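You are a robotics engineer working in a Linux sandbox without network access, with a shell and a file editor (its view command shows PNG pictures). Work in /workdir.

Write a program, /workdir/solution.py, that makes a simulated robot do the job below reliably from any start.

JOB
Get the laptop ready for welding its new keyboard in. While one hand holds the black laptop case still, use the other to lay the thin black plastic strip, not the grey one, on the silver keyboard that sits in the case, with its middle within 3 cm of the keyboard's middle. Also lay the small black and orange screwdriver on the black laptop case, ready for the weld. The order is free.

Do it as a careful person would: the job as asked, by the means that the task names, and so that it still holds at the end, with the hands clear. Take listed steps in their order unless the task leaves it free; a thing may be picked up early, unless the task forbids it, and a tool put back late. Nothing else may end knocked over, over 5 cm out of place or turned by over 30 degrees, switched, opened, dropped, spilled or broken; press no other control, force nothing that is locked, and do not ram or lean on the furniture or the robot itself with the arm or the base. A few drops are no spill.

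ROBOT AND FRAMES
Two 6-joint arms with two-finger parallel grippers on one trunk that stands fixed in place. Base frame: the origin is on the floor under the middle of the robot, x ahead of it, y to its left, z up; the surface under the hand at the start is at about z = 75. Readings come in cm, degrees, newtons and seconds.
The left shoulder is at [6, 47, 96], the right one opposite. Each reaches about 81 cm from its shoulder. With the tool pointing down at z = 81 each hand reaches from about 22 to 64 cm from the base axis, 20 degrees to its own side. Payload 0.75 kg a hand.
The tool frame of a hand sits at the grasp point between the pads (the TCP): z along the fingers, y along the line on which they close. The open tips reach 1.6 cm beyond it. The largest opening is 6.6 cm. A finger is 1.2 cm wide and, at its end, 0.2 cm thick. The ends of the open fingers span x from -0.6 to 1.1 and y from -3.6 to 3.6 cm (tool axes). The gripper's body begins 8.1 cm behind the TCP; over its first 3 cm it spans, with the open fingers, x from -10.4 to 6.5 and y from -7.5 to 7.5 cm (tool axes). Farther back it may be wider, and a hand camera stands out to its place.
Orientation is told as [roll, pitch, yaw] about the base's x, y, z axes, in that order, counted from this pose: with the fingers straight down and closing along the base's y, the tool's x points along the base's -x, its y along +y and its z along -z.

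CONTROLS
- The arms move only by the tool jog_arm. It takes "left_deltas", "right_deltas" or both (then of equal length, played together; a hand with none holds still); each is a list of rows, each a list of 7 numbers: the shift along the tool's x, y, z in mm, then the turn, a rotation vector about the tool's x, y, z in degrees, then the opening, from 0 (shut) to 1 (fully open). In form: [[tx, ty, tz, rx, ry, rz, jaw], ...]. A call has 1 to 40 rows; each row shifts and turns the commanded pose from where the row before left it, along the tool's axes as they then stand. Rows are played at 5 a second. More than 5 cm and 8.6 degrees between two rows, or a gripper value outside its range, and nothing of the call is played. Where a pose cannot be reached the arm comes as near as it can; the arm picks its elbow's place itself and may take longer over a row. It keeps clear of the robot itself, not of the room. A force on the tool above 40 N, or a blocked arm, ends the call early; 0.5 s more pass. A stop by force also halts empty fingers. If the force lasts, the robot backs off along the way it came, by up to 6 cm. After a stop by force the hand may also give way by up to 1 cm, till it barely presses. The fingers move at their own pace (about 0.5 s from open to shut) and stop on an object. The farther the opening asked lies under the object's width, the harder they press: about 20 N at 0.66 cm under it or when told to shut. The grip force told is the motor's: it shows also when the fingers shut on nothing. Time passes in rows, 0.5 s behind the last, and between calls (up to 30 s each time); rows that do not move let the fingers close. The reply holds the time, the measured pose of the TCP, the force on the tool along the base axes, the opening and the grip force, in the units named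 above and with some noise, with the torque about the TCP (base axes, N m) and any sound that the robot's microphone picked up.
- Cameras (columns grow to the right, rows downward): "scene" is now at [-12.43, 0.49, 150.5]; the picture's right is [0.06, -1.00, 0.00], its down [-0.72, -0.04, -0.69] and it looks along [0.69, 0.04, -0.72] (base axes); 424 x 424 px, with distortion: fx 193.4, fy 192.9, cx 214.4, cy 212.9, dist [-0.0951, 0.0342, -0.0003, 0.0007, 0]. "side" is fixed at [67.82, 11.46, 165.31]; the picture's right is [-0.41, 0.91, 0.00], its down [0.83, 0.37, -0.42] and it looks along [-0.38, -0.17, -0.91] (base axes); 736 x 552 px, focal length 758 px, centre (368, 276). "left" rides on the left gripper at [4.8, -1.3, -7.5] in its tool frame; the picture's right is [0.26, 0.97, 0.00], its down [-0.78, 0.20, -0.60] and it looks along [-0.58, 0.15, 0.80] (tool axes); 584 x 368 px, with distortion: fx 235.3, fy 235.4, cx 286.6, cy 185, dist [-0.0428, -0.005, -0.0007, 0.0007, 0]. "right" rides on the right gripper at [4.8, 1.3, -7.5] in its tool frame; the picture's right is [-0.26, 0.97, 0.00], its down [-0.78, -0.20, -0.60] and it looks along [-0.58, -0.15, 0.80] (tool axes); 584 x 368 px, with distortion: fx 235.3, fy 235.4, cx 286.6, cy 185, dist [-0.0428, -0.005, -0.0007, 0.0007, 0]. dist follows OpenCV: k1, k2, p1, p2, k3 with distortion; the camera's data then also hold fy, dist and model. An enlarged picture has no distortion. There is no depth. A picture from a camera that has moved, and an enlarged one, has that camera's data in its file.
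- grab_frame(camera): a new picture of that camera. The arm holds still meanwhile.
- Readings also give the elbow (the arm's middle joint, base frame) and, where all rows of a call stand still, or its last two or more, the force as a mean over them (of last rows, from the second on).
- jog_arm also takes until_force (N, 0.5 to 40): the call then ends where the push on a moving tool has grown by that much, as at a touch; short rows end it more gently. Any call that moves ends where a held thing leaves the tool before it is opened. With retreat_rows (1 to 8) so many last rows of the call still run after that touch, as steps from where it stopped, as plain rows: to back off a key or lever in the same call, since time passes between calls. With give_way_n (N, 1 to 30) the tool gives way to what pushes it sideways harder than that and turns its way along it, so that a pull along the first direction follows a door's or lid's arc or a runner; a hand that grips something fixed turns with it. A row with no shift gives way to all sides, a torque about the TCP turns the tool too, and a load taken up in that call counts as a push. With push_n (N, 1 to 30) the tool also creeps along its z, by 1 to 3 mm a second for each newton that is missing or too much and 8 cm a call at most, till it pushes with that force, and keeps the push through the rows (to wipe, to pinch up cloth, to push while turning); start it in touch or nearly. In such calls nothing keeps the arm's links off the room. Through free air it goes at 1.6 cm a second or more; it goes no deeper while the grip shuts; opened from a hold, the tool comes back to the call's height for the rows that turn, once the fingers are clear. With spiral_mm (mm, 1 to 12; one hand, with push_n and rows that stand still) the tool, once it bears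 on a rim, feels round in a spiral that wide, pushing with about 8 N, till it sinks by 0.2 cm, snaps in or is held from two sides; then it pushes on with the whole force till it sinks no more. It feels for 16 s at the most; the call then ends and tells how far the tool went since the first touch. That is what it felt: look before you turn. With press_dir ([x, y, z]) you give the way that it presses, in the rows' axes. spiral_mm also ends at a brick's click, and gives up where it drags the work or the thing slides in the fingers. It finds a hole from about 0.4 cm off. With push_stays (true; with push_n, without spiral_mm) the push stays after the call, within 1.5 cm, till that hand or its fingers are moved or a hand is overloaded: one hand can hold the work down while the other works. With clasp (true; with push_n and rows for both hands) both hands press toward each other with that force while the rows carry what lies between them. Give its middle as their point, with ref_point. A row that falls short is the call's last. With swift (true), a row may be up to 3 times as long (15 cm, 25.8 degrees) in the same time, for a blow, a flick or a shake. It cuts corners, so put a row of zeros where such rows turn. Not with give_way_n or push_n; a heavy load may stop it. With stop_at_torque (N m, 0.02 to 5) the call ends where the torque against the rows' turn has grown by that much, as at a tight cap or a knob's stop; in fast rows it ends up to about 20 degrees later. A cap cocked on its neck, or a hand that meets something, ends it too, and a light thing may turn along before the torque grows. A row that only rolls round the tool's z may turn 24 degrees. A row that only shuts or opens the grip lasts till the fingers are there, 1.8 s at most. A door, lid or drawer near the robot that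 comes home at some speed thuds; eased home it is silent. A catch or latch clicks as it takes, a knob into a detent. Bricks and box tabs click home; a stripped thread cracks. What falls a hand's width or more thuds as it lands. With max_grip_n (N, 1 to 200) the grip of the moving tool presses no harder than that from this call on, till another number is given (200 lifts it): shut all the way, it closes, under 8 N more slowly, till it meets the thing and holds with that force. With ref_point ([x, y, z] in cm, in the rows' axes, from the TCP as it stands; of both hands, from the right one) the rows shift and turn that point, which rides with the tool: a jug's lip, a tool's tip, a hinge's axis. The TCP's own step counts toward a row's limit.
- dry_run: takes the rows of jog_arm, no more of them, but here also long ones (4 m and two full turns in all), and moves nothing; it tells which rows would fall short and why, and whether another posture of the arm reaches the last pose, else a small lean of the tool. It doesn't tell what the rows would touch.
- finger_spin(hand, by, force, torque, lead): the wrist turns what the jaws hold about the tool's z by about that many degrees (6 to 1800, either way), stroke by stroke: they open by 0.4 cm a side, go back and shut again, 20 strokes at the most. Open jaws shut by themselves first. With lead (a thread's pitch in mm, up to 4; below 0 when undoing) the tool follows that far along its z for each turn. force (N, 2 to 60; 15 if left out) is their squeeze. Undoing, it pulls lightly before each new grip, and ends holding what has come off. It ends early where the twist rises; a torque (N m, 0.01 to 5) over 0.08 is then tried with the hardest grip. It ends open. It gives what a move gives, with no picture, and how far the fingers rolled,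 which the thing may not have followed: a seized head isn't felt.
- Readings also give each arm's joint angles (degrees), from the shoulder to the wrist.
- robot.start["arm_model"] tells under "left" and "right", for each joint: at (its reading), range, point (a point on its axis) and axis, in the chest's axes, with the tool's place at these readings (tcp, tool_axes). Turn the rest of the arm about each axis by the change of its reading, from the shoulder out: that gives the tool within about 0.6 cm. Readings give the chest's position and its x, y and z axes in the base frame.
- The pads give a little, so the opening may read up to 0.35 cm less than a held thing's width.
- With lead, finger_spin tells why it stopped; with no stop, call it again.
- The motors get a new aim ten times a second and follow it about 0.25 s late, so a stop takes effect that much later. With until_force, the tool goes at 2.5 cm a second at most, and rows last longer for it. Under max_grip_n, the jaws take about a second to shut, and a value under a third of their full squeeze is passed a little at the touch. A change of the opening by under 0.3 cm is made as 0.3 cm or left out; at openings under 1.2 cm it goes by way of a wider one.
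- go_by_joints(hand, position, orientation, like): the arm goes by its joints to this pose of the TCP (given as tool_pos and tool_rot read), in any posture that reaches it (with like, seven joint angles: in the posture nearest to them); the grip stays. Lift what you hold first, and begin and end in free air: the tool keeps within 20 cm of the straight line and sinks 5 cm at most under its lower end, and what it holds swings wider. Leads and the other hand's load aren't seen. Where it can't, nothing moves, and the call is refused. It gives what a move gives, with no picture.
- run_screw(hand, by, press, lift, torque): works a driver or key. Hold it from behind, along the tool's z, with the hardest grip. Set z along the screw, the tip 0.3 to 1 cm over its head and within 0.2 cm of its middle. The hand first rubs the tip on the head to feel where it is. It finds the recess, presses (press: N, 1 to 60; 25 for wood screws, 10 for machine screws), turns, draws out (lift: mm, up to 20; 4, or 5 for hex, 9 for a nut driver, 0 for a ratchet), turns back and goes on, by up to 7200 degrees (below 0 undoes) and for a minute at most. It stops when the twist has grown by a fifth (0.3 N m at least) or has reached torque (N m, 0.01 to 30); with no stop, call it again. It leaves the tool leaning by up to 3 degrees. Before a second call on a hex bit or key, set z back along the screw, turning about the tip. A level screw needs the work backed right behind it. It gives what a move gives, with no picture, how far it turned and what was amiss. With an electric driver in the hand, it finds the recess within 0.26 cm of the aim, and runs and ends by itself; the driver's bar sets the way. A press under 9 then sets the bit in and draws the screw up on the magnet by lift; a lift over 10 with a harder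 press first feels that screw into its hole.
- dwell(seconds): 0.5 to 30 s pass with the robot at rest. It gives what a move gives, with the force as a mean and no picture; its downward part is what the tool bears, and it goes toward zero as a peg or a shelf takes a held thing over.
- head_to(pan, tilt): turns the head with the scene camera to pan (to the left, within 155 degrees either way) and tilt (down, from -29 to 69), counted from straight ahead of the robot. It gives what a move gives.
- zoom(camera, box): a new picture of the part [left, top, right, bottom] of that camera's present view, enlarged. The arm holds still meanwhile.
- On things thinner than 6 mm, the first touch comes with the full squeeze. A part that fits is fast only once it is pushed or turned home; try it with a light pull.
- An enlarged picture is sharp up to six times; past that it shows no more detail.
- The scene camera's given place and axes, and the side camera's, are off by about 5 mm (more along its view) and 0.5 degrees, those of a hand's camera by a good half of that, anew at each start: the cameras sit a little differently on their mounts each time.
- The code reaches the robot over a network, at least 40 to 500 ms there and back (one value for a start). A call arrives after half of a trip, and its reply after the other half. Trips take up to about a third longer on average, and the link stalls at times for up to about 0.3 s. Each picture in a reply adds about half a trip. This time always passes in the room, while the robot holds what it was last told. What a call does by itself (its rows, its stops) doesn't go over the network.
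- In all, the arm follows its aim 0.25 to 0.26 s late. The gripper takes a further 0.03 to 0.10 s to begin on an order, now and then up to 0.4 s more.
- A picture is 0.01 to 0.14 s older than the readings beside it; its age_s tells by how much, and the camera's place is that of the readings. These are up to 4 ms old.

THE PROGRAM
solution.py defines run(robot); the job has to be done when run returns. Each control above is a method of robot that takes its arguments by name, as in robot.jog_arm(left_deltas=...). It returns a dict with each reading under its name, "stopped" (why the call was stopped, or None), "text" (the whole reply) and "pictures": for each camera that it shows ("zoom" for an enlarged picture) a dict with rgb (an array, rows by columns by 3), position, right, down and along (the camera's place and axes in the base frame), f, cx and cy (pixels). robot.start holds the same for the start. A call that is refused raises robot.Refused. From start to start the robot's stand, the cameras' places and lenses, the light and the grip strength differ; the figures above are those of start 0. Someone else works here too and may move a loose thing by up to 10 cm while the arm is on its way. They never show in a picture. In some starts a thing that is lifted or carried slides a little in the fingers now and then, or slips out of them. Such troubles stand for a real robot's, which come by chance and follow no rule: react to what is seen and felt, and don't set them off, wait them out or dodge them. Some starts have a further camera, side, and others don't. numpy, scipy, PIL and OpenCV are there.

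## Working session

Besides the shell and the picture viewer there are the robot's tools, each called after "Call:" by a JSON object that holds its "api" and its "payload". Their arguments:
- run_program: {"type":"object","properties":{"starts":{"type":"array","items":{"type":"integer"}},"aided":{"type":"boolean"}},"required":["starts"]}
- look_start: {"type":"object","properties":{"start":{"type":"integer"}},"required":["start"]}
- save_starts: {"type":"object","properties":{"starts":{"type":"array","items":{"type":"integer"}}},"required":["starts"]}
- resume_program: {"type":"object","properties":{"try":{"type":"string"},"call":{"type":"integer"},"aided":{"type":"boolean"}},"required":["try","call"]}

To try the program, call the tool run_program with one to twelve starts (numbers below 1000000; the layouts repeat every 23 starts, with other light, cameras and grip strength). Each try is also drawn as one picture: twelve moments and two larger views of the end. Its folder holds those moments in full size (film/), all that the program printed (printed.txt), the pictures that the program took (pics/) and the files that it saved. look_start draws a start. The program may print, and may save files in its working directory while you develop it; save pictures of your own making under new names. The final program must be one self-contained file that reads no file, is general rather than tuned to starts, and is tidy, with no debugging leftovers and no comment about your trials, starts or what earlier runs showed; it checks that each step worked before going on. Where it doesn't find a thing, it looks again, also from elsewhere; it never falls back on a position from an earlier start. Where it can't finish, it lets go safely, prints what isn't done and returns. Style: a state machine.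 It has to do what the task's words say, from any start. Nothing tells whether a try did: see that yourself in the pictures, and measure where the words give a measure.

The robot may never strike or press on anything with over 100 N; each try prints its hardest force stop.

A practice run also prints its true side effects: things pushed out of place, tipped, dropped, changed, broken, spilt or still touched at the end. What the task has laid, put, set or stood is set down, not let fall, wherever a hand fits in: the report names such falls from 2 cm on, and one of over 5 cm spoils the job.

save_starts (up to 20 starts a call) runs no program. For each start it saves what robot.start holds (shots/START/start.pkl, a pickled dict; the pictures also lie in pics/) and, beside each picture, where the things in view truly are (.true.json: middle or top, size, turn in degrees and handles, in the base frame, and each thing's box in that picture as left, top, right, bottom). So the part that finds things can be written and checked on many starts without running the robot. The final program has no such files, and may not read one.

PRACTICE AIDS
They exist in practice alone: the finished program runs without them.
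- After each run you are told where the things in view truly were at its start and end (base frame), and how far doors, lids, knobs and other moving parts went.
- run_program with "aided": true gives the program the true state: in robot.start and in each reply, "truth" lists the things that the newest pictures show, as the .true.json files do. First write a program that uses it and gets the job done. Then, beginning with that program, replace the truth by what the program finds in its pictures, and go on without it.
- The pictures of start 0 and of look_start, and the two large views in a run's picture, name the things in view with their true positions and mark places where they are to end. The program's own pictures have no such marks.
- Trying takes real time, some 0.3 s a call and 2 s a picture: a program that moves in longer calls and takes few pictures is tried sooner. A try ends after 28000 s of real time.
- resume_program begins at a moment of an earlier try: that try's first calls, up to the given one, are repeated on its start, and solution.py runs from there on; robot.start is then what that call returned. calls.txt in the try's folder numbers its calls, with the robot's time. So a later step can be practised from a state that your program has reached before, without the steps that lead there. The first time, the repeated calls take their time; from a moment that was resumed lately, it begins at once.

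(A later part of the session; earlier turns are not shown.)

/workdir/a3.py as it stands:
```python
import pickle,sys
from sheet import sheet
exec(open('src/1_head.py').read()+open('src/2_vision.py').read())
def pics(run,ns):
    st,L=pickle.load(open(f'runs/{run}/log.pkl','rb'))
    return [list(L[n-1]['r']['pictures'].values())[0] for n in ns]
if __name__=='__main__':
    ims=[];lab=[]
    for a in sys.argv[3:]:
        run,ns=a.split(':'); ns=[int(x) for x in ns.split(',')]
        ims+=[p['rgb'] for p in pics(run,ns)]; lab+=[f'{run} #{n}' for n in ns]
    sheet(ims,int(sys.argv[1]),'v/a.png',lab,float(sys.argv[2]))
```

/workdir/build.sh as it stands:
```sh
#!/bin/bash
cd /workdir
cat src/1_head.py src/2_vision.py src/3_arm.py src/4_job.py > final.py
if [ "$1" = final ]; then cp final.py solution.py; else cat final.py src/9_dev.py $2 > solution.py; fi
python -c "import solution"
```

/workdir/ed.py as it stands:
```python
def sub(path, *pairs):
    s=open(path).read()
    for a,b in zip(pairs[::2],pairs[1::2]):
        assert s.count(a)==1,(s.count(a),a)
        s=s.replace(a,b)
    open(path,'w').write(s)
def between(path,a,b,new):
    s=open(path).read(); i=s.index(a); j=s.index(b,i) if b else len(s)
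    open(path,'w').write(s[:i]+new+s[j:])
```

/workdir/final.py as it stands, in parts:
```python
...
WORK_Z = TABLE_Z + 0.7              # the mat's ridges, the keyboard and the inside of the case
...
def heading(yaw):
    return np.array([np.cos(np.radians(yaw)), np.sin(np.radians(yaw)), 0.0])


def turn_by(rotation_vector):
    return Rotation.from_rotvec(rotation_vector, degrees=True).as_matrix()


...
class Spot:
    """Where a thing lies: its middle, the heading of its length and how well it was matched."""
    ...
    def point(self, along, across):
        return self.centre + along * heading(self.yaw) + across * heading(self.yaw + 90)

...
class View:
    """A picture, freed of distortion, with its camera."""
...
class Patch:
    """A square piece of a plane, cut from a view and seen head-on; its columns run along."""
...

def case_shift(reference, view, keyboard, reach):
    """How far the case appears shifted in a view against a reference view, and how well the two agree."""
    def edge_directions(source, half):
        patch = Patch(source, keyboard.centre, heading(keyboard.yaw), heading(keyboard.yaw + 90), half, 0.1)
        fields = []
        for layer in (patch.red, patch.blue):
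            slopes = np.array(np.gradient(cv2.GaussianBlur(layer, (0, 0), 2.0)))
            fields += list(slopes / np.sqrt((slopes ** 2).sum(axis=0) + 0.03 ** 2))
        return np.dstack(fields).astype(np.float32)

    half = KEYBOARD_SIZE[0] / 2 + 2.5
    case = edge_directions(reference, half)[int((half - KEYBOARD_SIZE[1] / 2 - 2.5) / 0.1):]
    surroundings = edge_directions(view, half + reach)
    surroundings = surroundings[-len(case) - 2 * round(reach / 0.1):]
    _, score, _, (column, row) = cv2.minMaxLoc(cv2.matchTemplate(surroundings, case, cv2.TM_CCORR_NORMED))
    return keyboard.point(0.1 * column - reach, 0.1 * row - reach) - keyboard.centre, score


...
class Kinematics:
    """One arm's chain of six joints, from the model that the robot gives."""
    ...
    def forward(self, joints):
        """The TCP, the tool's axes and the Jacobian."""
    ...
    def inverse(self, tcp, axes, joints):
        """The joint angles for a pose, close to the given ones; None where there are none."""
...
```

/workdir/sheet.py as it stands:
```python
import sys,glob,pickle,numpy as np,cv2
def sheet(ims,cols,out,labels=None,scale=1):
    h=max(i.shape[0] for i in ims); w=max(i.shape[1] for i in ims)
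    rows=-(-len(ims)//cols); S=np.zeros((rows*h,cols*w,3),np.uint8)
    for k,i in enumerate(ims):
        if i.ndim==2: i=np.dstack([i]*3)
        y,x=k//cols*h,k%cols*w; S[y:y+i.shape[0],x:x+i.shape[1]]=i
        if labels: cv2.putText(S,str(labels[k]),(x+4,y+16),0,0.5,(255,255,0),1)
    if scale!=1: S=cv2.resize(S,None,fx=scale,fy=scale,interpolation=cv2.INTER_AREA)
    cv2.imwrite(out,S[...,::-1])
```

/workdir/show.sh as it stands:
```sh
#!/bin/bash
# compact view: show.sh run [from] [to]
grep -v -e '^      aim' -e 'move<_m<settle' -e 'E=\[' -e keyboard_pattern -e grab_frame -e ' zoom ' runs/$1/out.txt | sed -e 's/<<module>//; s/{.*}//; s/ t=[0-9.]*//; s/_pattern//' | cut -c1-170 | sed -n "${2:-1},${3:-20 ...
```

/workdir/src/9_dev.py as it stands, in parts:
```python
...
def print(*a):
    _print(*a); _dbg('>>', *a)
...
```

Call:
{"api": "run_program", "payload": {"starts": [7], "aided": true}}

```text
start 7: the program ran to its end; ended at 298 s after 135 calls; force stops 0; side effects: none; picture: runs/013_start7/film.png
truly, at the start (base frame, cm): black plastic strip middle [47.2, 11.8, 75.7], turned -106.0 degrees; laptop top case middle [32.1, 9.0, 75.6], turned -90.0 degrees; new laptop keyboard middle [35.2, 9.3, 75.6], turned -90.0 degrees; small screwdriver middle [56.1, -4.5, 76.7], turned 84.0 degrees; keyboard flat lead end middle [37.0, -3.6, 78.3], turned to -0.0 degrees (shut -25.0, open 150.0); keyboard flat lead middle [31.7, -5.4, 77.8], turned to -0.1 degrees (shut -25.0, open 150.0); pliers middle [29.9, -17.2, 75.8], turned -178.0 degrees; silicone repair mat middle [40.7, 8.3, 75.4], turned -90.0 degrees; steel pry tool middle [45.4, 5.6, 75.4], turned -92.0 degrees; green soldering iron middle [31.1, 35.0, 76.3], turned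 -72.0 degrees; tweezers arm middle [52.0, 0.4, 76.1], turned to -0.0 degrees (shut 0.0, open 3.0); second parts box lid middle [53.0, 21.6, 75.9], turned to -0.0 degrees (shut 0.0, open 186.0); steel tweezers middle [52.0, -0.1, 75.6], turned -94.0 degrees; steel bracket middle [43.5, 34.2, 75.1], turned -90.0 degrees; first parts box lid middle [53.0, 26.1, 75.9], turned to -0.0 degrees (shut 0.0, open 186.0); grey plastic strip middle [53.2, 10.8, 75.6], turned -97.0 degrees
truly, at the end (base frame, cm): black plastic strip middle [35.2, 9.1, 75.9], turned -90.0 degrees; laptop top case middle [32.3, 9.3, 75.6], turned -90.0 degrees; new laptop keyboard middle [35.4, 9.6, 75.6], turned -90.0 degrees; small screwdriver middle [25.1, 13.6, 76.5], turned 89.0 degrees; green soldering iron middle [31.1, 35.0, 76.3], turned -72.0 degrees; thermometer switch middle [36.2, -45.3, 78.1], turned to -12.0 degrees (shut -12.0, open 12.0); tip thermometer middle [41.0, -43.0, 76.6], turned -90.0 degrees; pliers middle [29.9, -17.2, 75.8], turned -178.0 degrees; steel bracket middle [43.5, 34.2, 75.1], turned -90.0 degrees; old laptop keyboard middle [46.0, -28.1, 75.3], turned 2.0 degrees; big flat screwdriver middle [26.7, -56.4, 76.2], turned -90.0 degrees; small wooden brush middle [51.0, -28.0, 75.9], turned -165.0 degrees; first parts box lid middle [53.2, 26.2, 75.9], turned to -0.0 degrees (shut 0.0, open 186.0); keyboard flat lead middle [32.2, -5.1, 77.4], turned to -7.0 degrees (shut -25.0, open 150.0); sponge middle [55.0, -41.0, 76.6]; second parts box lid middle [53.2, 21.7, 75.9], turned to -0.0 degrees (shut 0.0, open 186.0)
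truly, parts that move: keyboard flat lead end turns from -25 (shut) to 150 (open) degrees: -0 at the start, -1.8 to -0 on the way, -1.8 at the end; keyboard flat lead turns from -25 (shut) to 150 (open) degrees: -0.1 at the start, -7 to -0.1 on the way, -7 at the end; tweezers arm turns from 0 (shut) to 3 (open) degrees: -0 at the start, -0 to -0 on the way, -0 at the end; second parts box lid turns from 0 (shut) to 186 (open) degrees: -0 at the start, -0 to -0 on the way, -0 at the end; first parts box lid turns from 0 (shut) to 186 (open) degrees: -0 at the start, -0 to -0 on the way, -0 at the end; thermometer switch turns from -12 (shut) to 12 (open) degrees: -12 at the start, -12 to -12 on the way, -12 at the end; third parts box lid turns from 0 (shut) to 186 (open) degrees: 185.8 at the start, 185.8 to 185.8 on the way, 185.8 at the end
The left hand goes for the black strip.
ALIGN: the black strip is not where it was seen
The left hand goes for the black strip.
TAKE: the fingers, 2.15 cm apart, do not hold the black strip
The left hand goes for the black strip.
TAKE: the fingers, 0.00 cm apart, do not hold the black strip
The left hand goes for the black strip.
The right hand goes for the screwdriver.
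Done: the strip lies on the keyboard and the screwdriver on the case.
```

```bash
cd /workdir && ./show.sh 013_start7 1 110 | cut -c1-150
```

```text
   handle [53.83 -8.24 77.  ] yaw=88.0 s=0.34
   black_strip [45.41 11.92 75.7 ] yaw=71.0 s=0.80
   plan left 71 Grip(shift=0, roll=0, pitch=20, goal_lean=0)
>> The left hand goes for the black strip.
   case_shift [1.8 0.2 0. ] 0.17
#9 press_down<hold_case r n=8 p=[26.13, 0.3, 77.11] r=[12.2, 1.8, -1.5] F=[-0.8, -1.2, 12.4] w=0.0  
#10 press_down<hold_case r n=8 p=[26.13, 0.3, 77.11] r=[12.2, 1.8, -1.6] F=[1.7, 1.2, 11.1] w=0.0  
   case_shift [0. 0. 0.] 0.68
   case_shift [ 1.6 -0.1  0. ] 0.36
   plan left 71 Grip(shift=0, roll=0, pitch=20, goal_lean=0)
   strip_outline [48.11  9.57 75.7 ] yaw=71.8 s=0.29
>> ALIGN: the black strip is not where it was seen
   handle [53.91 -8.25 77.  ] yaw=88.0 s=0.35
   dark_bar [45.72  7.75 75.7 ] yaw=70.0 s=0.85
   plan left 70 Grip(shift=-1.2, roll=0, pitch=20, goal_lean=0)
>> The left hand goes for the black strip.
   case_shift [ 1.5 -0.4  0. ] 0.17
#27 press_down<hold_case r n=8 p=[26.17, -0.09, 77.1] r=[12.5, -0.2, -1.9] F=[-7.3, -16.7, 13.4] w=0.0  
#28 press_down<hold_case r n=8 p=[26.2, -0.04, 77.1] r=[12.6, -0.2, -2.0] F=[-5.1, -8.1, 10.5] w=0.0  
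   case_shift [0. 0. 0.] 0.68
   case_shift [ 1.7 -1.1  0. ] 0.23
   plan left 70 Grip(shift=-1.2, roll=0, pitch=20, goal_lean=0)
   strip_outline [47.71  8.1  75.7 ] yaw=71.5 s=0.56
   strip_outline [47.72  8.13 75.7 ] yaw=71.5 s=0.51
#40 move<_m<take l n=2 p=[47.83, 7.38, 78.66] r=[-1.7, 19.2, 68.0] F=[1.5, -0.1, 6.1] w=2.99  
#41 press_down<take l n=18 p=[47.72, 7.35, 76.67] r=[-1.4, 19.3, 68.1] F=[-7.9, 7.6, 9.2] w=3.02  
#42 press_down<take l n=18 p=[47.73, 7.35, 76.66] r=[-1.4, 19.3, 68.1] F=[-7.8, 5.7, 8.1] w=3.04  
#43 set_opening<take l n=3 p=[47.38, 7.43, 76.65] r=[-0.6, 19.4, 68.1] F=[-8.5, 8.0, 6.2] w=2.15  
>> TAKE: the fingers, 2.15 cm apart, do not hold the black strip
#44 press_down<let_go<recover l n=18 p=[47.35, 7.43, 76.65] r=[-0.5, 19.4, 68.1] F=[-7.8, 7.8, 8.8] w=2.06  
#45 set_opening<let_go<recover l n=3 p=[47.42, 7.38, 76.66] r=[-0.8, 19.5, 68.1] F=[-11.0, 9.3, 5.2] w=2.96  
   handle [53.95 -8.22 77.  ] yaw=-92.0 s=0.35
   dark_bar [45.74  7.78 75.7 ] yaw=70.0 s=0.81
   plan left 70 Grip(shift=1.2, roll=0, pitch=20, goal_lean=0)
>> The left hand goes for the black strip.
   case_shift [ 1.5 -0.4  0. ] 0.17
#57 press_down<hold_case r n=8 p=[25.99, -0.2, 77.14] r=[12.1, -0.8, -2.0] F=[-1.0, -2.3, 14.0] w=0.0  
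#58 press_down<hold_case r n=8 p=[25.99, -0.2, 77.14] r=[12.1, -0.8, -2.1] F=[0.2, 1.2, 10.3] w=0.0  
   case_shift [0. 0. 0.] 0.69
   case_shift [1.7 0.  0. ] 0.23
   plan left 70 Grip(shift=1.2, roll=0, pitch=20, goal_lean=0)
   strip_outline [47.74  8.25 75.7 ] yaw=71.5 s=0.60
   strip_outline [47.71  8.07 75.7 ] yaw=71.5 s=0.44
#69 move<_m<take l n=2 p=[48.63, 9.45, 79.01] r=[-1.9, 19.3, 67.2] F=[-17.1, 11.2, 4.0] w=2.99  
#70 press_down<take l n=18 p=[48.84, 9.32, 77.29] r=[-2.4, 19.2, 66.9] F=[-15.6, 11.4, 7.8] w=3.02  
#71 press_down<take l n=18 p=[48.88, 9.27, 77.29] r=[-2.5, 19.2, 66.9] F=[-10.9, 9.8, 8.8] w=3.02  
#72 set_opening<take l n=3 p=[48.82, 9.06, 77.27] r=[-2.6, 19.2, 66.9] F=[-4.0, 3.1, 6.4] w=0.0  
>> TAKE: the fingers, 0.00 cm apart, do not hold the black strip
#73 set_opening<let_go<recover l n=3 p=[48.94, 9.08, 77.3] r=[-2.8, 19.2, 66.9] F=[-8.8, 6.1, 5.2] w=2.99  
   handle [53.95 -8.15 77.  ] yaw=-92.0 s=0.34
   dark_bar [45.15  7.92 75.7 ] yaw=69.0 s=0.80
   plan left 69 Grip(shift=0, roll=0, pitch=20, goal_lean=0)
>> The left hand goes for the black strip.
   case_shift [ 1.4 -0.4  0. ] 0.17
#85 press_down<hold_case r n=8 p=[25.9, -0.27, 77.12] r=[12.0, -0.3, -2.0] F=[-2.0, -3.4, 13.7] w=0.0  
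#86 press_down<hold_case r n=8 p=[25.9, -0.27, 77.12] r=[12.0, -0.3, -2.0] F=[-1.4, -1.4, 10.4] w=0.0  
   case_shift [0. 0. 0.] 0.69
   case_shift [ 1.7 -0.1  0. ] 0.24
   plan left 69 Grip(shift=0, roll=0, pitch=20, goal_lean=0)
   strip_outline [47.18  8.34 75.7 ] yaw=71.2 s=0.59
   strip_outline [47.14  8.32 75.7 ] yaw=71.2 s=0.55
   strip_outline [47.12  8.36 75.7 ] yaw=71.2 s=0.53
#100 move<_m<take l n=2 p=[47.26, 8.87, 77.89] r=[-0.8, 19.0, 67.6] F=[3.6, -1.7, 5.0] w=2.99  
#101 press_down<take l n=18 p=[47.23, 8.85, 76.63] r=[-0.9, 19.1, 67.5] F=[-2.5, 4.3, 7.6] w=3.02  
#102 press_down<take l n=18 p=[47.23, 8.85, 76.63] r=[-0.9, 19.1, 67.6] F=[-2.6, 5.1, 8.4] w=3.04  
#103 set_opening<take l n=3 p=[47.15, 8.83, 76.64] r=[-0.6, 19.2, 67.6] F=[-0.6, 0.8, 6.0] w=1.68  
#106 move<_m<set_down l n=4 p=[35.05, 9.92, 78.6] r=[-1.2, 19.7, 86.3] F=[-2.1, 1.2, 4.0] w=1.68  
#107 press_down<let_go<set_down l n=18 p=[35.11, 9.96, 77.24] r=[-1.0, 19.7, 86.5] F=[-4.1, 3.4, 9.4] w=1.68  
#108 press_down<let_go<set_down l n=18 p=[35.12, 9.95, 77.24] r=[-1.0, 19.7, 86.6] F=[-3.4, 2.7, 8.4] w=1.68  
#109 set_opening<let_go<set_down l n=3 p=[35.22, 9.89, 77.25] r=[-1.4, 19.9, 86.4] F=[1.0, -0.4, 5.9] w=2.99  
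   handle [53.97 -8.13 77.  ] yaw=88.0 s=0.35
   dark_bar [33.47  9.03 75.7 ] yaw=-90.0 s=0.82
   plan right 268 Grip(shift=0, roll=0, pitch=25, goal_lean=10)
>> The right hand goes for the screwdriver.
   case_shift [ 1.5 -0.4  0. ] 0.21
   plan right 268 Grip(shift=0, roll=3, pitch=20, goal_lean=10)
   handle [55.45 -8.68 77.  ] yaw=263.5 s=0.20
   handle [55.57 -8.68 77.  ] yaw=265.8 s=0.14
#121 move<_m<take r n=2 p=[55.54, -9.05, 78.18] r=[3.8, 19.6, -95.2] F=[-23.3, -15.6, 3.6] w=4.61  
#122 press_down<take r n=18 p=[55.66, -9.03, 77.5] r=[3.7, 19.8, -95.2] F=[-20.2, -12.7, 6.9] w=4.64  
#123 press_down<take r n=18 p=[55.69, -9.02, 77.49] r=[3.7, 19.9, -95.3] F=[-8.1, -5.9, 7.4] w=4.64  
#124 set_opening<take r n=3 p=[55.8, -8.9, 77.4] r=[3.9, 20.2, -95.1] F=[10.5, 6.7, 6.3] w=2.32  
#129 move<_m<set_down r n=3 p=[25.18, 8.84, 78.96] r=[-10.0, 20.3, -95.2] F=[3.2, 5.0, 4.7] w=2.32  
#130 press_down<let_go<set_down r n=18 p=[25.17, 8.92, 77.41] r=[-10.1, 20.5, -95.2] F=[-1.4, -5.4, 7.0] w=2.32  
#131 press_down<let_go<set_down r n=18 p=[25.17, 8.93, 77.41] r=[-10.1, 20.5, -95.3] F=[-1.9, -6.6, 7.4] w=2.32  
#132 set_opening<let_go<set_down r n=3 p=[25.0, 9.07, 77.54] r=[-10.1, 20.8, -95.2] F=[5.4, 9.5, 0.2] w=4.61  
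   handle [23.17  9.9  77.  ] yaw=-89.0 s=0.48
   dark_bar [33.52  9.08 75.7 ] yaw=-90.0 s=0.81
>> Done: the strip lies on the keyboard and the screwdriver on the case.
```

```bash
cd /workdir && awk '/^#6[2-9] |^#7[0-2] /{p=1} /^#73 /{p=0} p' runs/013_start7/out.txt | cut -c1-170; echo; awk '/^#3[5-9] /{p=1} /^#42 /{p=0} p' runs/013_start7/out.txt | cut -c1-170; python a3.py 2 0.85 013_start7:39,68
```

```text
#62 t=136.0 move<_m<settle l n=6 p=[47.72, 9.53, 82.11] r=[-0.9, 18.7, 66.6] F=[-17.4, 11.8, 1.4] w=2.99  
      aim [47.85  8.91 80.7 ] miss [-0.32  0.11 -0.09] [-0.   0.2  0.3]
#63 grab_frame {'camera': 'left'}
   E=[-0.7  0.8  3.2] shift=[-0.78 -0.13  0.  ]
   strip_outline_pattern [47.74  8.25 75.7 ] yaw=71.5 s=0.60
#64 t=138.5 move<_m<settle l n=5 p=[48.29, 10.06, 78.5] r=[-0.3, 18.9, 68.2] F=[3.6, -1.6, 4.9] w=2.99  
      aim [48.12  9.39 77.3 ] miss [-0.01  0.16 -0.31] [ 0.2  0.2 -0. ]
#65 t=139.5 move<_m<settle l n=1 p=[48.22, 9.91, 78.51] r=[-0.3, 19.4, 68.1] F=[13.8, -10.8, -5.4] w=2.99  
      aim [48.12  9.39 77.3 ] miss [-0.08 -0.   -0.29] [-0.2  0.3 -0.1]
#66 t=140.5 move<_m<settle l n=1 p=[48.29, 10.16, 78.41] r=[-0.2, 18.7, 68.3] F=[17.4, -12.6, -6.1] w=2.99  
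      aim [48.12  9.39 77.3 ] miss [-0.01  0.27 -0.4 ] [0.5 0.2 0.1]
#67 t=141.5 move<_m<settle l n=1 p=[48.31, 10.01, 78.65] r=[-0.3, 19.1, 68.8] F=[13.0, -8.8, -7.5] w=2.99  
      aim [48.12  9.39 77.3 ] miss [ 0.02  0.1  -0.15] [0.1 0.3 0.6]
#68 grab_frame {'camera': 'left'}
   E=[-0.8  0.9  3.3] shift=[-0.78 -0.13  0.  ]
   strip_outline_pattern [47.71  8.07 75.7 ] yaw=71.5 s=0.44
#69 t=143.4 move<_m<take l n=2 p=[48.63, 9.45, 79.01] r=[-1.9, 19.3, 67.2] F=[-17.1, 11.2, 4.0] w=2.99  
      aim [48.09  9.21 76.4 ] miss [ 0.39 -0.29  1.11] [-0.8 -1.  -0.4]
#70 t=147.7 press_down<take<<module> l n=18 p=[48.84, 9.32, 77.29] r=[-2.4, 19.2, 66.9] F=[-15.6, 11.4, 7.8] w=3.02 {'push_n': 2} 
#71 t=152.1 press_down<take<<module> l n=18 p=[48.88, 9.27, 77.29] r=[-2.5, 19.2, 66.9] F=[-10.9, 9.8, 8.8] w=3.02 {'push_n': 2} 
#72 t=155.3 set_opening<take<<module> l n=3 p=[48.82, 9.06, 77.27] r=[-2.6, 19.2, 66.9] F=[-4.0, 3.1, 6.4] w=0.0 {'max_grip_n': 12, 'give_way_n': 1} 
>> TAKE: the fingers, 0.00 cm apart, do not hold the black strip

#35 t=72.0 move<_m<settle l n=1 p=[47.18, 7.82, 78.4] r=[0.5, 18.7, 68.7] F=[1.2, -0.6, -6.0] w=2.99  
      aim [47.33  6.96 77.3 ] miss [-0.35  0.36 -0.41] [0.7 1.  0.1]
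#36 t=73.0 move<_m<settle l n=1 p=[47.96, 7.34, 78.96] r=[-1.7, 18.9, 67.9] F=[1.3, -0.9, -6.1] w=2.99  
      aim [47.33  6.96 77.3 ] miss [ 0.48 -0.14  0.16] [-0.2 -0.9  0.1]
#37 t=74.0 move<_m<settle l n=1 p=[47.28, 7.61, 78.45] r=[-0.1, 19.2, 68.5] F=[18.7, -14.7, -7.2] w=2.99  
      aim [47.33  6.96 77.3 ] miss [-0.24  0.13 -0.35] [0.  0.6 0.1]
#38 t=75.0 move<_m<settle l n=1 p=[47.55, 7.59, 78.93] r=[-0.8, 18.9, 67.9] F=[0.5, -0.3, -7.9] w=2.99  
      aim [47.33  6.96 77.3 ] miss [0.05 0.11 0.13] [ 0.1 -0.1 -0.2]
#39 grab_frame {'camera': 'left'}
   E=[-0.6  0.9  3.2] shift=[-0.85 -0.13  0.  ]
   strip_outline_pattern [47.72  8.13 75.7 ] yaw=71.5 s=0.51
#40 t=77.0 move<_m<take l n=2 p=[47.83, 7.38, 78.66] r=[-1.7, 19.2, 68.0] F=[1.5, -0.1, 6.1] w=2.99  
      aim [47.34  6.99 76.4 ] miss [ 0.35 -0.14  0.76] [-0.4 -0.9  0.3]
#41 t=81.4 press_down<take<<module> l n=18 p=[47.72, 7.35, 76.67] r=[-1.4, 19.3, 68.1] F=[-7.9, 7.6, 9.2] w=3.02 {'push_n': 2} 
```

View /workdir/v/a.png

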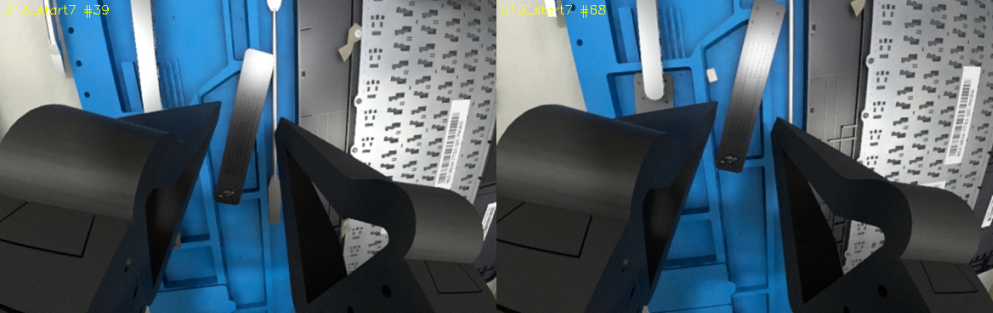

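```bash
cd /workdir && cat > an2.py <<'E'
import sys,pickle; sys.path.insert(0,'/workdir')
from final import *
np.set_printoptions(precision=2,suppress=True,linewidth=170)
def data(run,side):
    st,L=pickle.load(open(f'runs/{run}/log.pkl','rb'))
    K=Kinematics(st,side); prev=st; out=[]
    def state(r):
        q=np.array(r[f'{side}_joint angles'])[K.real]; p,R,J=K.forward(q)
        F=np.array(r[f'{side}_ft_force']); T=np.array(r[f'{side}_ft_torque'])
        tau=np.degrees(J[:3].T@F)/100+J[3:].T@T
        return q,tau
    cmd=None
    for n,c in enumerate(L,1):
        r=c['r']
        if c['name']=='jog_arm' and f'{side}_deltas' in c['kw']:
            q0,t0=state(prev); q1,t1=state(r)
            free=len(c['kw'])==1 and not r['stopped']
            # command in joint space, taken from measured + estimated lag
            qc=q0.copy(); p,R,_=K.forward(qc)
            for row in c['kw'][f'{side}_deltas']:
                p=p+R@np.array(row[:3])/10; R=R@turn_by(row[3:6]); qc=K.inverse(p,R,qc)
                if qc is None: break
            if qc is not None: out.append(dict(n=n,free=free,dc=qc-q0,dq=q1-q0,t0=t0,t1=t1,q=q1,rows=len(c['kw'][f'{side}_deltas']),stack=c['stack']))
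        if f'{side}_joint angles' in r: prev=r
    return out
if __name__=='__main__':
    for d in data(sys.argv[1],sys.argv[2]):
        if int(sys.argv[3])<=d['n']<=int(sys.argv[4]): print(d['n'],'F' if d['free'] else '-','dc',d['dc'],'dq',d['dq'],'tau',d['t1'])
E
python an2.py 013_start7 left 30 41;  python an2.py 013_start7 left 60 71; python an2.py 013_start7 left 90 102
```

```text
30 F dc [ 11.13  38.94 -23.68  32.86 -28.99  79.18] dq [ 10.9  37.6 -23.1  31.9 -28.4  79.4] tau [ 0.67  0.16  3.92 -0.6   2.5  -0.14]
32 F dc [ -5.41  30.25 -46.46 -11.81  26.75 -11.6 ] dq [ -5.   30.5 -46.7 -11.5  26.5 -10.6] tau [ 1.96  2.42  5.98 -0.08  4.37  0.04]
34 F dc [-1.62  1.15  5.41  1.78 -5.78 -2.53] dq [-1.7  1.4  4.3  1.4 -5.4 -3. ] tau [ 0.09 -3.55 -2.82  0.53 -0.71  0.01]
35 F dc [ 0.07 -2.15 -0.1  -0.67  0.83  0.9 ] dq [ 0.   0.   0.1 -0.3  0.9  0.9] tau [-0.37  2.78  0.95 -0.24 -0.63  0.03]
36 F dc [ 0.06 -0.28 -1.37  0.13 -1.29 -0.8 ] dq [ 0.   0.  -1.1 -0.2 -0.9 -0.3] tau [-0.11  3.58  1.69 -0.19  0.12  0.1 ]
37 F dc [ 0.07 -0.27  2.11  0.84  0.83 -0.1 ] dq [ 0.  -0.1  1.4  0.7  0.1 -0.2] tau [-1.41 -0.43 -5.61  0.16 -4.98 -0.02]
38 F dc [ 0.06 -0.17 -1.68 -0.88  0.12  0.1 ] dq [ 0.  -0.2 -0.6 -0.5  0.4 -0.1] tau [-0.14  4.41  2.17 -0.32 -0.03  0.08]
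40 F dc [ 0.02  2.84  1.41  0.92 -1.76 -0.36] dq [ 0.   0.2  0.   0.2 -1.3 -0.1] tau [-0.38 -3.36 -1.85  0.1   0.02 -0.06]
41 - dc [0. 0. 0. 0. 0. 0.] dq [ 0.   2.1  0.1  0.6 -1.8 -0.8] tau [ 0.04 -2.98  0.95 -0.07  2.17 -0.03]
60 F dc [ 10.82  39.35 -23.05  33.22 -29.58  78.65] dq [ 10.7  38.5 -22.6  32.7 -29.1  78.3] tau [ 0.83  0.73  4.52 -0.66  2.7  -0.1 ]
62 F dc [ -8.59  26.89 -40.8  -12.24  25.45 -14.86] dq [ -8.3  26.4 -39.9 -11.7  24.5 -14.2] tau [ 1.48  1.92  5.63 -0.18  3.92  0.05]
64 F dc [-0.8   3.43  1.44  1.64 -3.9  -0.92] dq [-0.9  3.8  0.1  0.9 -3.2 -0.8] tau [-0.51 -3.04 -2.26  0.11 -0.43 -0.02]
65 F dc [ 0.09 -2.26  0.11  0.2  -0.08 -0.08] dq [ 0.   0.   0.   0.7  0.  -0.5] tau [-0.46  0.19 -3.75  0.19 -3.15 -0.03]
66 F dc [ 0.09 -0.37  0.12 -0.99 -0.08  0.81] dq [ 0.   0.   0.2 -0.8 -0.1  0.5] tau [-1.01 -0.09 -4.78  0.37 -3.86  0.02]
67 F dc [ 0.09 -0.37 -0.08  0.8   0.02 -0.08] dq [ 0.  -0.2  0.   0.4  0.   0.3] tau [-0.99  1.59 -2.68 -0.16 -2.91 -0.06]
69 F dc [ 0.56  2.82 -1.62 -0.65 -0.74 -0.86] dq [ 0.3  0.1 -1.1 -0.1 -0.4 -0.8] tau [ 1.71  1.52  5.51 -0.05  4.35  0.07]
70 - dc [0. 0. 0. 0. 0. 0.] dq [ 0.   2.  -0.2  0.3 -2.  -1. ] tau [ 1.05 -0.59  4.12 -0.23  3.9   0.  ]
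71 - dc [0. 0. 0. 0. 0. 0.] dq [ 0.   0.  -0.2  0.   0.   0. ] tau [ 0.03 -1.97  2.38 -0.25  3.03 -0.02]
90 F dc [ -6.97  26.96 -40.75 -11.79  24.98 -14.62] dq [ -6.7  27.  -41.1 -11.2  25.  -13.9] tau [ 1.02  1.82  5.4  -0.25  3.79  0.08]
92 F dc [-0.82  2.61  3.29  1.66 -5.59 -0.59] dq [-0.7  3.   2.1  1.1 -5.5 -0.5] tau [ 0.43 -3.49 -2.46  0.4  -0.36 -0.08]
93 F dc [-0.13 -2.3  -0.02  0.03  1.12 -0.06] dq [-0.2  0.   0.7  0.1  0.3 -0.3] tau [-1.12 -0.04 -5.42  0.25 -4.77 -0.03]
94 F dc [ 0.07 -0.43 -1.88 -0.08  0.21  0.63] dq [ 0.   0.  -1.8  0.   0.9  0.6] tau [ 0.05  4.33  2.34 -0.38 -0.07 -0.  ]
95 F dc [ 0.06 -0.39  2.26 -0.08 -1.27 -0.75] dq [ 0.  -0.7  1.8 -0.1 -1.2 -0.3] tau [-2.53  0.4  -5.23  0.03 -4.41  0.06]
96 F dc [ 0.06  2.2  -1.93  0.02  1.13 -0.06] dq [ 0.   0.  -1.2  0.   0.7 -0.3] tau [ 0.93  1.63  4.99 -0.49  3.36 -0.01]
98 F dc [ 0.11  0.35  1.57 -0.06 -0.02  0.77] dq [0.  0.3 0.3 0.  0.3 0.6] tau [-0.44 -2.67 -1.76  0.05 -0.58 -0.06]
100 F dc [ 0.05  0.94  0.2   0.28 -1.77 -1.24] dq [ 0.2  0.7  0.6  0.2 -1.7 -1. ] tau [-0.52 -3.11 -2.31  0.13 -0.43 -0.03]
101 - dc [0. 0. 0. 0. 0. 0.] dq [ 0.   1.3  0.1  0.4 -1.3 -0.6] tau [-0.76 -3.31 -0.61 -0.15  0.81 -0.05]
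102 - dc [0. 0. 0. 0. 0. 0.] dq [-0.1  0.   0.   0.   0.   0. ] tau [-1.05 -3.69 -0.69 -0.2   0.87 -0.06]
```

```bash
cd /workdir && cat > an3.py <<'E'
import sys,pickle; sys.path.insert(0,'/workdir')
from final import *
np.set_printoptions(precision=2,suppress=True,linewidth=170)
def series(run,side):
    """free moves with the command tracked"""
    st,L=pickle.load(open(f'runs/{run}/log.pkl','rb'))
    K=Kinematics(st,side); prev=st; out=[]; qc=np.array(st[f'{side}_joint angles'])[K.real]; seg=0
    for n,c in enumerate(L,1):
        r=c['r']
        if c['name']=='jog_arm' and f'{side}_deltas' in c['kw']:
            q=np.array(r[f'{side}_joint angles'])[K.real]
            free=len(c['kw'])==1 and not r['stopped']
            p,R,_=K.forward(qc)
            for row in c['kw'][f'{side}_deltas']:
                p=p+R@np.array(row[:3])/10; R=R@turn_by(row[3:6]); qc=K.inverse(p,R,qc)
                if qc is None: free=False; break
            if not free: qc=q.copy(); seg+=1
            _,_,J=K.forward(q); J=np.vstack([np.degrees(J[:3])/100,J[3:]])
            out.append(dict(n=n,seg=seg,free=free,q=q,qc=qc.copy(),J=J,w=np.r_[r[f'{side}_ft_force'],r[f'{side}_ft_torque']],rows=len(c['kw'][f'{side}_deltas'])))
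    return out
if __name__=='__main__':
  for d in series(sys.argv[1],sys.argv[2]):
    if d['seg']>0: break
    print(d['n'],d['rows'],'lag',d['qc']-d['q'],'q',d['q'],'w',d['w'])
E
python an3.py 013_start7 left; python an3.py 013_start7 right;python an3.py 012_start4 left; python an3.py 012_start2 left
```

```text
1 5 lag [ 0.01 -0.98  0.49 -0.17 -0.13 -0.11] q [ 32.3 -15.2 125.3   0.2  69.9  32.3] w [ 9.3  -7.4   1.7   0.17  0.26 -0.01]
12 16 lag [ 0.32  0.48 -0.04  0.4  -0.41  0.48] q [ 43.3  20.5 104.7  32.2  39.7 110.4] w [-8.7   9.3   2.4   0.21  0.2  -0.24]
14 6 lag [-0.16  0.69 -0.44 -0.35  0.16 -0.22] q [33.5 42.6 73.2 21.2 61.6 91.7] w [-17.1   10.1    2.    -0.21  -0.25   0.21]
16 4 lag [-0.14 -1.85 -0.74  0.07  0.42 -0.04] q [33.5 40.5 72.2 20.1 65.2 93.5] w [ 0.4  -0.1  -8.6  -0.23 -0.27  0.16]
17 1 lag [-0.13 -1.98 -0.26  0.29  0.09 -0.05] q [33.5 40.  71.4 20.8 65.8 92.9] w [-0.9  -1.1  -8.6  -0.03 -0.4   0.12]
18 13 lag [ 0.26 -1.08  0.12 -0.44  1.06  0.18] q [ 33.1 -16.3 126.   -0.9  69.1  30.5] w [10.7  -6.9  -1.   -0.32 -0.25  0.1 ]
30 16 lag [ 0.31  0.72 -0.54  0.14 -0.29  0.57] q [ 44.   20.8 103.4  30.9  40.9 109.7] w [-8.6   9.6   2.6   0.2   0.18 -0.25]
32 6 lag [-0.24  0.55 -0.64 -0.17  0.32 -0.44] q [39.  51.3 56.7 19.4 67.4 99.1] w [-18.7   13.7    1.1   -0.19  -0.12   0.1 ]
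34 5 lag [-0.18  0.31  0.41  0.17 -0.03  0.06] q [37.3 52.7 61.  20.8 62.  96.1] w [ 3.8  -3.6   5.2   0.15  0.29 -0.1 ]
35 1 lag [-0.12 -1.83  0.18 -0.21 -0.08  0.07] q [37.3 52.7 61.1 20.5 62.9 97. ] w [ 1.2  -0.6  -6.   -0.28 -0.27  0.15]
36 1 lag [-0.06 -2.11 -0.09  0.12 -0.47 -0.43] q [37.3 52.7 60.  20.3 62.  96.7] w [ 1.3  -0.9  -6.1   0.09  0.37 -0.03]
37 1 lag [ 0.01 -2.26  0.59  0.24  0.27 -0.33] q [37.3 52.6 61.4 21.  62.1 96.5] w [ 18.7  -14.7   -7.2   -0.08  -0.35   0.11]
38 1 lag [ 0.07 -2.22 -0.5  -0.13 -0.   -0.12] q [37.3 52.4 60.8 20.5 62.5 96.4] w [ 0.5  -0.3  -7.9  -0.08  0.08  0.07]
40 2 lag [ 0.09  0.44  0.85  0.57 -0.43 -0.36] q [37.3 52.6 60.8 20.7 61.2 96.3] w [ 1.5  -0.1   6.1   0.28  0.23 -0.17]
2 9 lag [-0.44 -0.53  0.78 -0.27 -0.45 -0.28] q [ 32.8 -15.6 125.    0.3  70.2  32.5] w [ 9.4   5.9   2.5  -0.2   0.29  0.03]
4 18 lag [-0.08  0.86 -0.93  0.08 -0.12  0.39] q [ 59.2  43.9  64.7  18.2  49.1 139.6] w [ -9.1  -18.     1.2   -0.26   0.25   0.11]
6 15 lag [ 0.21 -1.43  0.42 -0.12 -0.37 -0.2 ] q [64.  32.4 84.5  8.3 54.  62.2] w [ 9.4  17.3  -3.7  -0.22  0.24 -0.03]
7 5 lag [ 0.11  1.06  0.23  0.36 -0.67 -0.23] q [64.4 38.  87.1  9.2 45.3 60.4] w [ 2.6   5.3   5.7  -0.38  0.11  0.09]
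8 1 lag [-0.01  1.04  0.11  0.23 -0.51  0.04] q [64.4 38.6 87.1  9.3 44.8 60.1] w [ 0.2   1.4   5.7  -0.4   0.16  0.09]
1 5 lag [-0.45 -1.28  0.88 -0.18 -0.21 -0.21] q [ 33.  -14.9 124.9   0.2  70.   32.8] w [11.3  -5.1   2.5   0.09  0.22 -0.02]
12 16 lag [ 0.55  0.66 -0.29  0.77 -0.73  0.17] q [ 42.7  19.5 106.5  32.4  39.4 110.1] w [-10.2   10.8    1.4    0.11   0.24  -0.13]
14 6 lag [-0.05  0.74 -1.16  0.03  0.68  0.06] q [31.5 42.9 73.9 24.4 62.9 92.2] w [-17.3    9.6    2.3   -0.14  -0.14   0.15]
16 4 lag [-0.24  0.77 -0.74  0.46 -0.12 -0.2 ] q [31.5 47.1 71.9 25.8 59.9 91.8] w [-17.3   10.5    4.4    0.18   0.24  -0.14]
17 1 lag [-0.34  0.71  0.37  0.3  -0.11 -0.28] q [31.4 47.2 72.4 25.9 59.7 91.6] w [ 4.8  -2.8   4.6   0.02  0.29 -0.02]
19 2 lag [-0.18  0.66  0.48  0.16 -0.17 -0.33] q [31.2 47.9 72.7 26.  58.3 91.8] w [ 4.1  -2.1   4.8   0.04  0.31 -0.14]
1 6 lag [-0.2  -1.06  0.39 -0.47  0.16 -0.12] q [ 32.5 -15.1 125.4   0.5  69.6  32.3] w [11.2  -9.7   1.9   0.2   0.18  0.01]
12 16 lag [ 0.03  0.74 -0.39  0.39 -0.26  0.18] q [ 48.7  26.   95.6  27.8  40.6 119.9] w [-10.3   12.6    1.5    0.26   0.17  -0.26]
14 6 lag [-0.37  0.55 -0.29 -0.14  0.15 -0.32] q [38.  49.1 60.9 19.8 64.3 99.9] w [-21.2   14.9    1.5   -0.19  -0.2    0.11]
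16 5 lag [-0.19  0.46  0.91  0.26 -0.59  0.23] q [ 37.8  51.1  63.7  20.1  59.3 100. ] w [ 4.9  -3.1   4.7   0.22  0.24 -0.22]
18 2 lag [ 0.16  0.45  0.83  0.15 -0.63 -0.51] q [37.9 51.9 63.9 20.4 58.4 99.9] w [ 0.8  -0.5   5.7   0.25  0.24 -0.12]
```

```bash
cd /workdir && python - <<'E'
from ed import *
sub('src/2_vision.py',
'''def case_shift(''','''def clutter(view, spot, shift):
    """How uneven the ground looks on the two sides of a point on the strip, where fingers would come down."""
    patch = Patch(view, spot.point(shift, 0), heading(spot.yaw), heading(spot.yaw + 90), 2.2, 0.1)
    flanks = [layer[rows, 14:31] for layer in (patch.red, patch.blue) for rows in (slice(0, 11), slice(34, 45))]
    return max(float(flank.std()) for flank in flanks)


def case_shift(''')
E
./build.sh dev; cat > /tmp/t.py <<'E'
import sys,pickle,time,glob; sys.path.insert(0,'/workdir')
from final import *
from sheet import sheet
ims=[];lab=[]
for run,n,c,yaw in [('013_start7',3,(45.41,11.92),71),('013_start7',20,(45.72,7.75),70),('012_start7',34,(41.8,11.3),71),('012_start2',33,(37.2,3.3),91),('012_start2',3,(49.26,6.94),72),('012_start4',3,(46.7,12.1),74)]:
    st,L=pickle.load(open(f'runs/{run}/log.pkl','rb'))
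    v=View(L[n-1]['r']['pictures']['zoom']); s=Spot(np.r_[c,WORK_Z],yaw)
    print(run,n,[round(clutter(v,s,x),2) for x in (-3.6,-2.4,-1.2,0,1.2,2.4,3.6)])
    p=Patch(v,s.centre,heading(yaw),heading(yaw+90),6.5,0.04)
    ims.append((np.exp(np.dstack([p.red,p.green,p.blue]))-12).clip(0,255).astype(np.uint8)[80:-80]); lab.append(f'{run} {n}')
sheet(ims,3,'v/a.png',lab,1.0)
E
python /tmp/t.py
```

```text
013_start7 3 [0.4, 0.39, 0.4, 0.36, 0.43, 0.51, 0.47]Traceback (most recent call last):
  File "/tmp/t.py", line 7, in <module>
    v=View(L[n-1]['r']['pictures']['zoom']); s=Spot(np.r_[c,WORK_Z],yaw)
           ~~~~~~~~~~~~~~~~~~~~~~~^^^^^^^^
KeyError: 'zoom'
```

View /workdir/v/a.png

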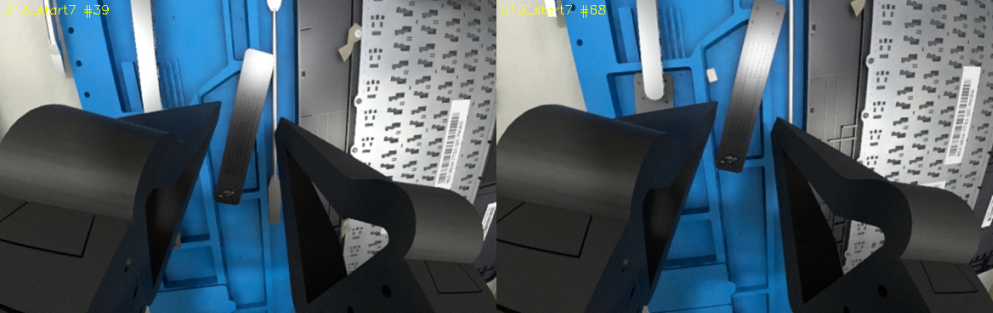

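```bash
cd /workdir && n=$(grep ' zoom ' runs/013_start7/out.txt | sed -n 3p | sed 's/#\([0-9]*\).*/\1/'); sed -i "s/('013_start7',20/('013_start7',$n/" /tmp/t.py; python /tmp/t.py
```

```text
013_start7 3 [0.4, 0.39, 0.4, 0.36, 0.43, 0.51, 0.47]
013_start7 21 [0.45, 0.57, 0.75, 0.68, 0.51, 0.42, 0.35]
012_start7 34 [0.4, 0.38, 0.41, 0.49, 0.47, 0.42, 0.31]
012_start2 33 [0.41, 0.4, 0.38, 0.36, 0.34, 0.35, 0.36]
012_start2 3 [0.33, 0.42, 0.43, 0.38, 0.42, 0.55, 0.46]
012_start4 3 [0.34, 0.33, 0.36, 0.33, 0.44, 0.52, 0.5]
```

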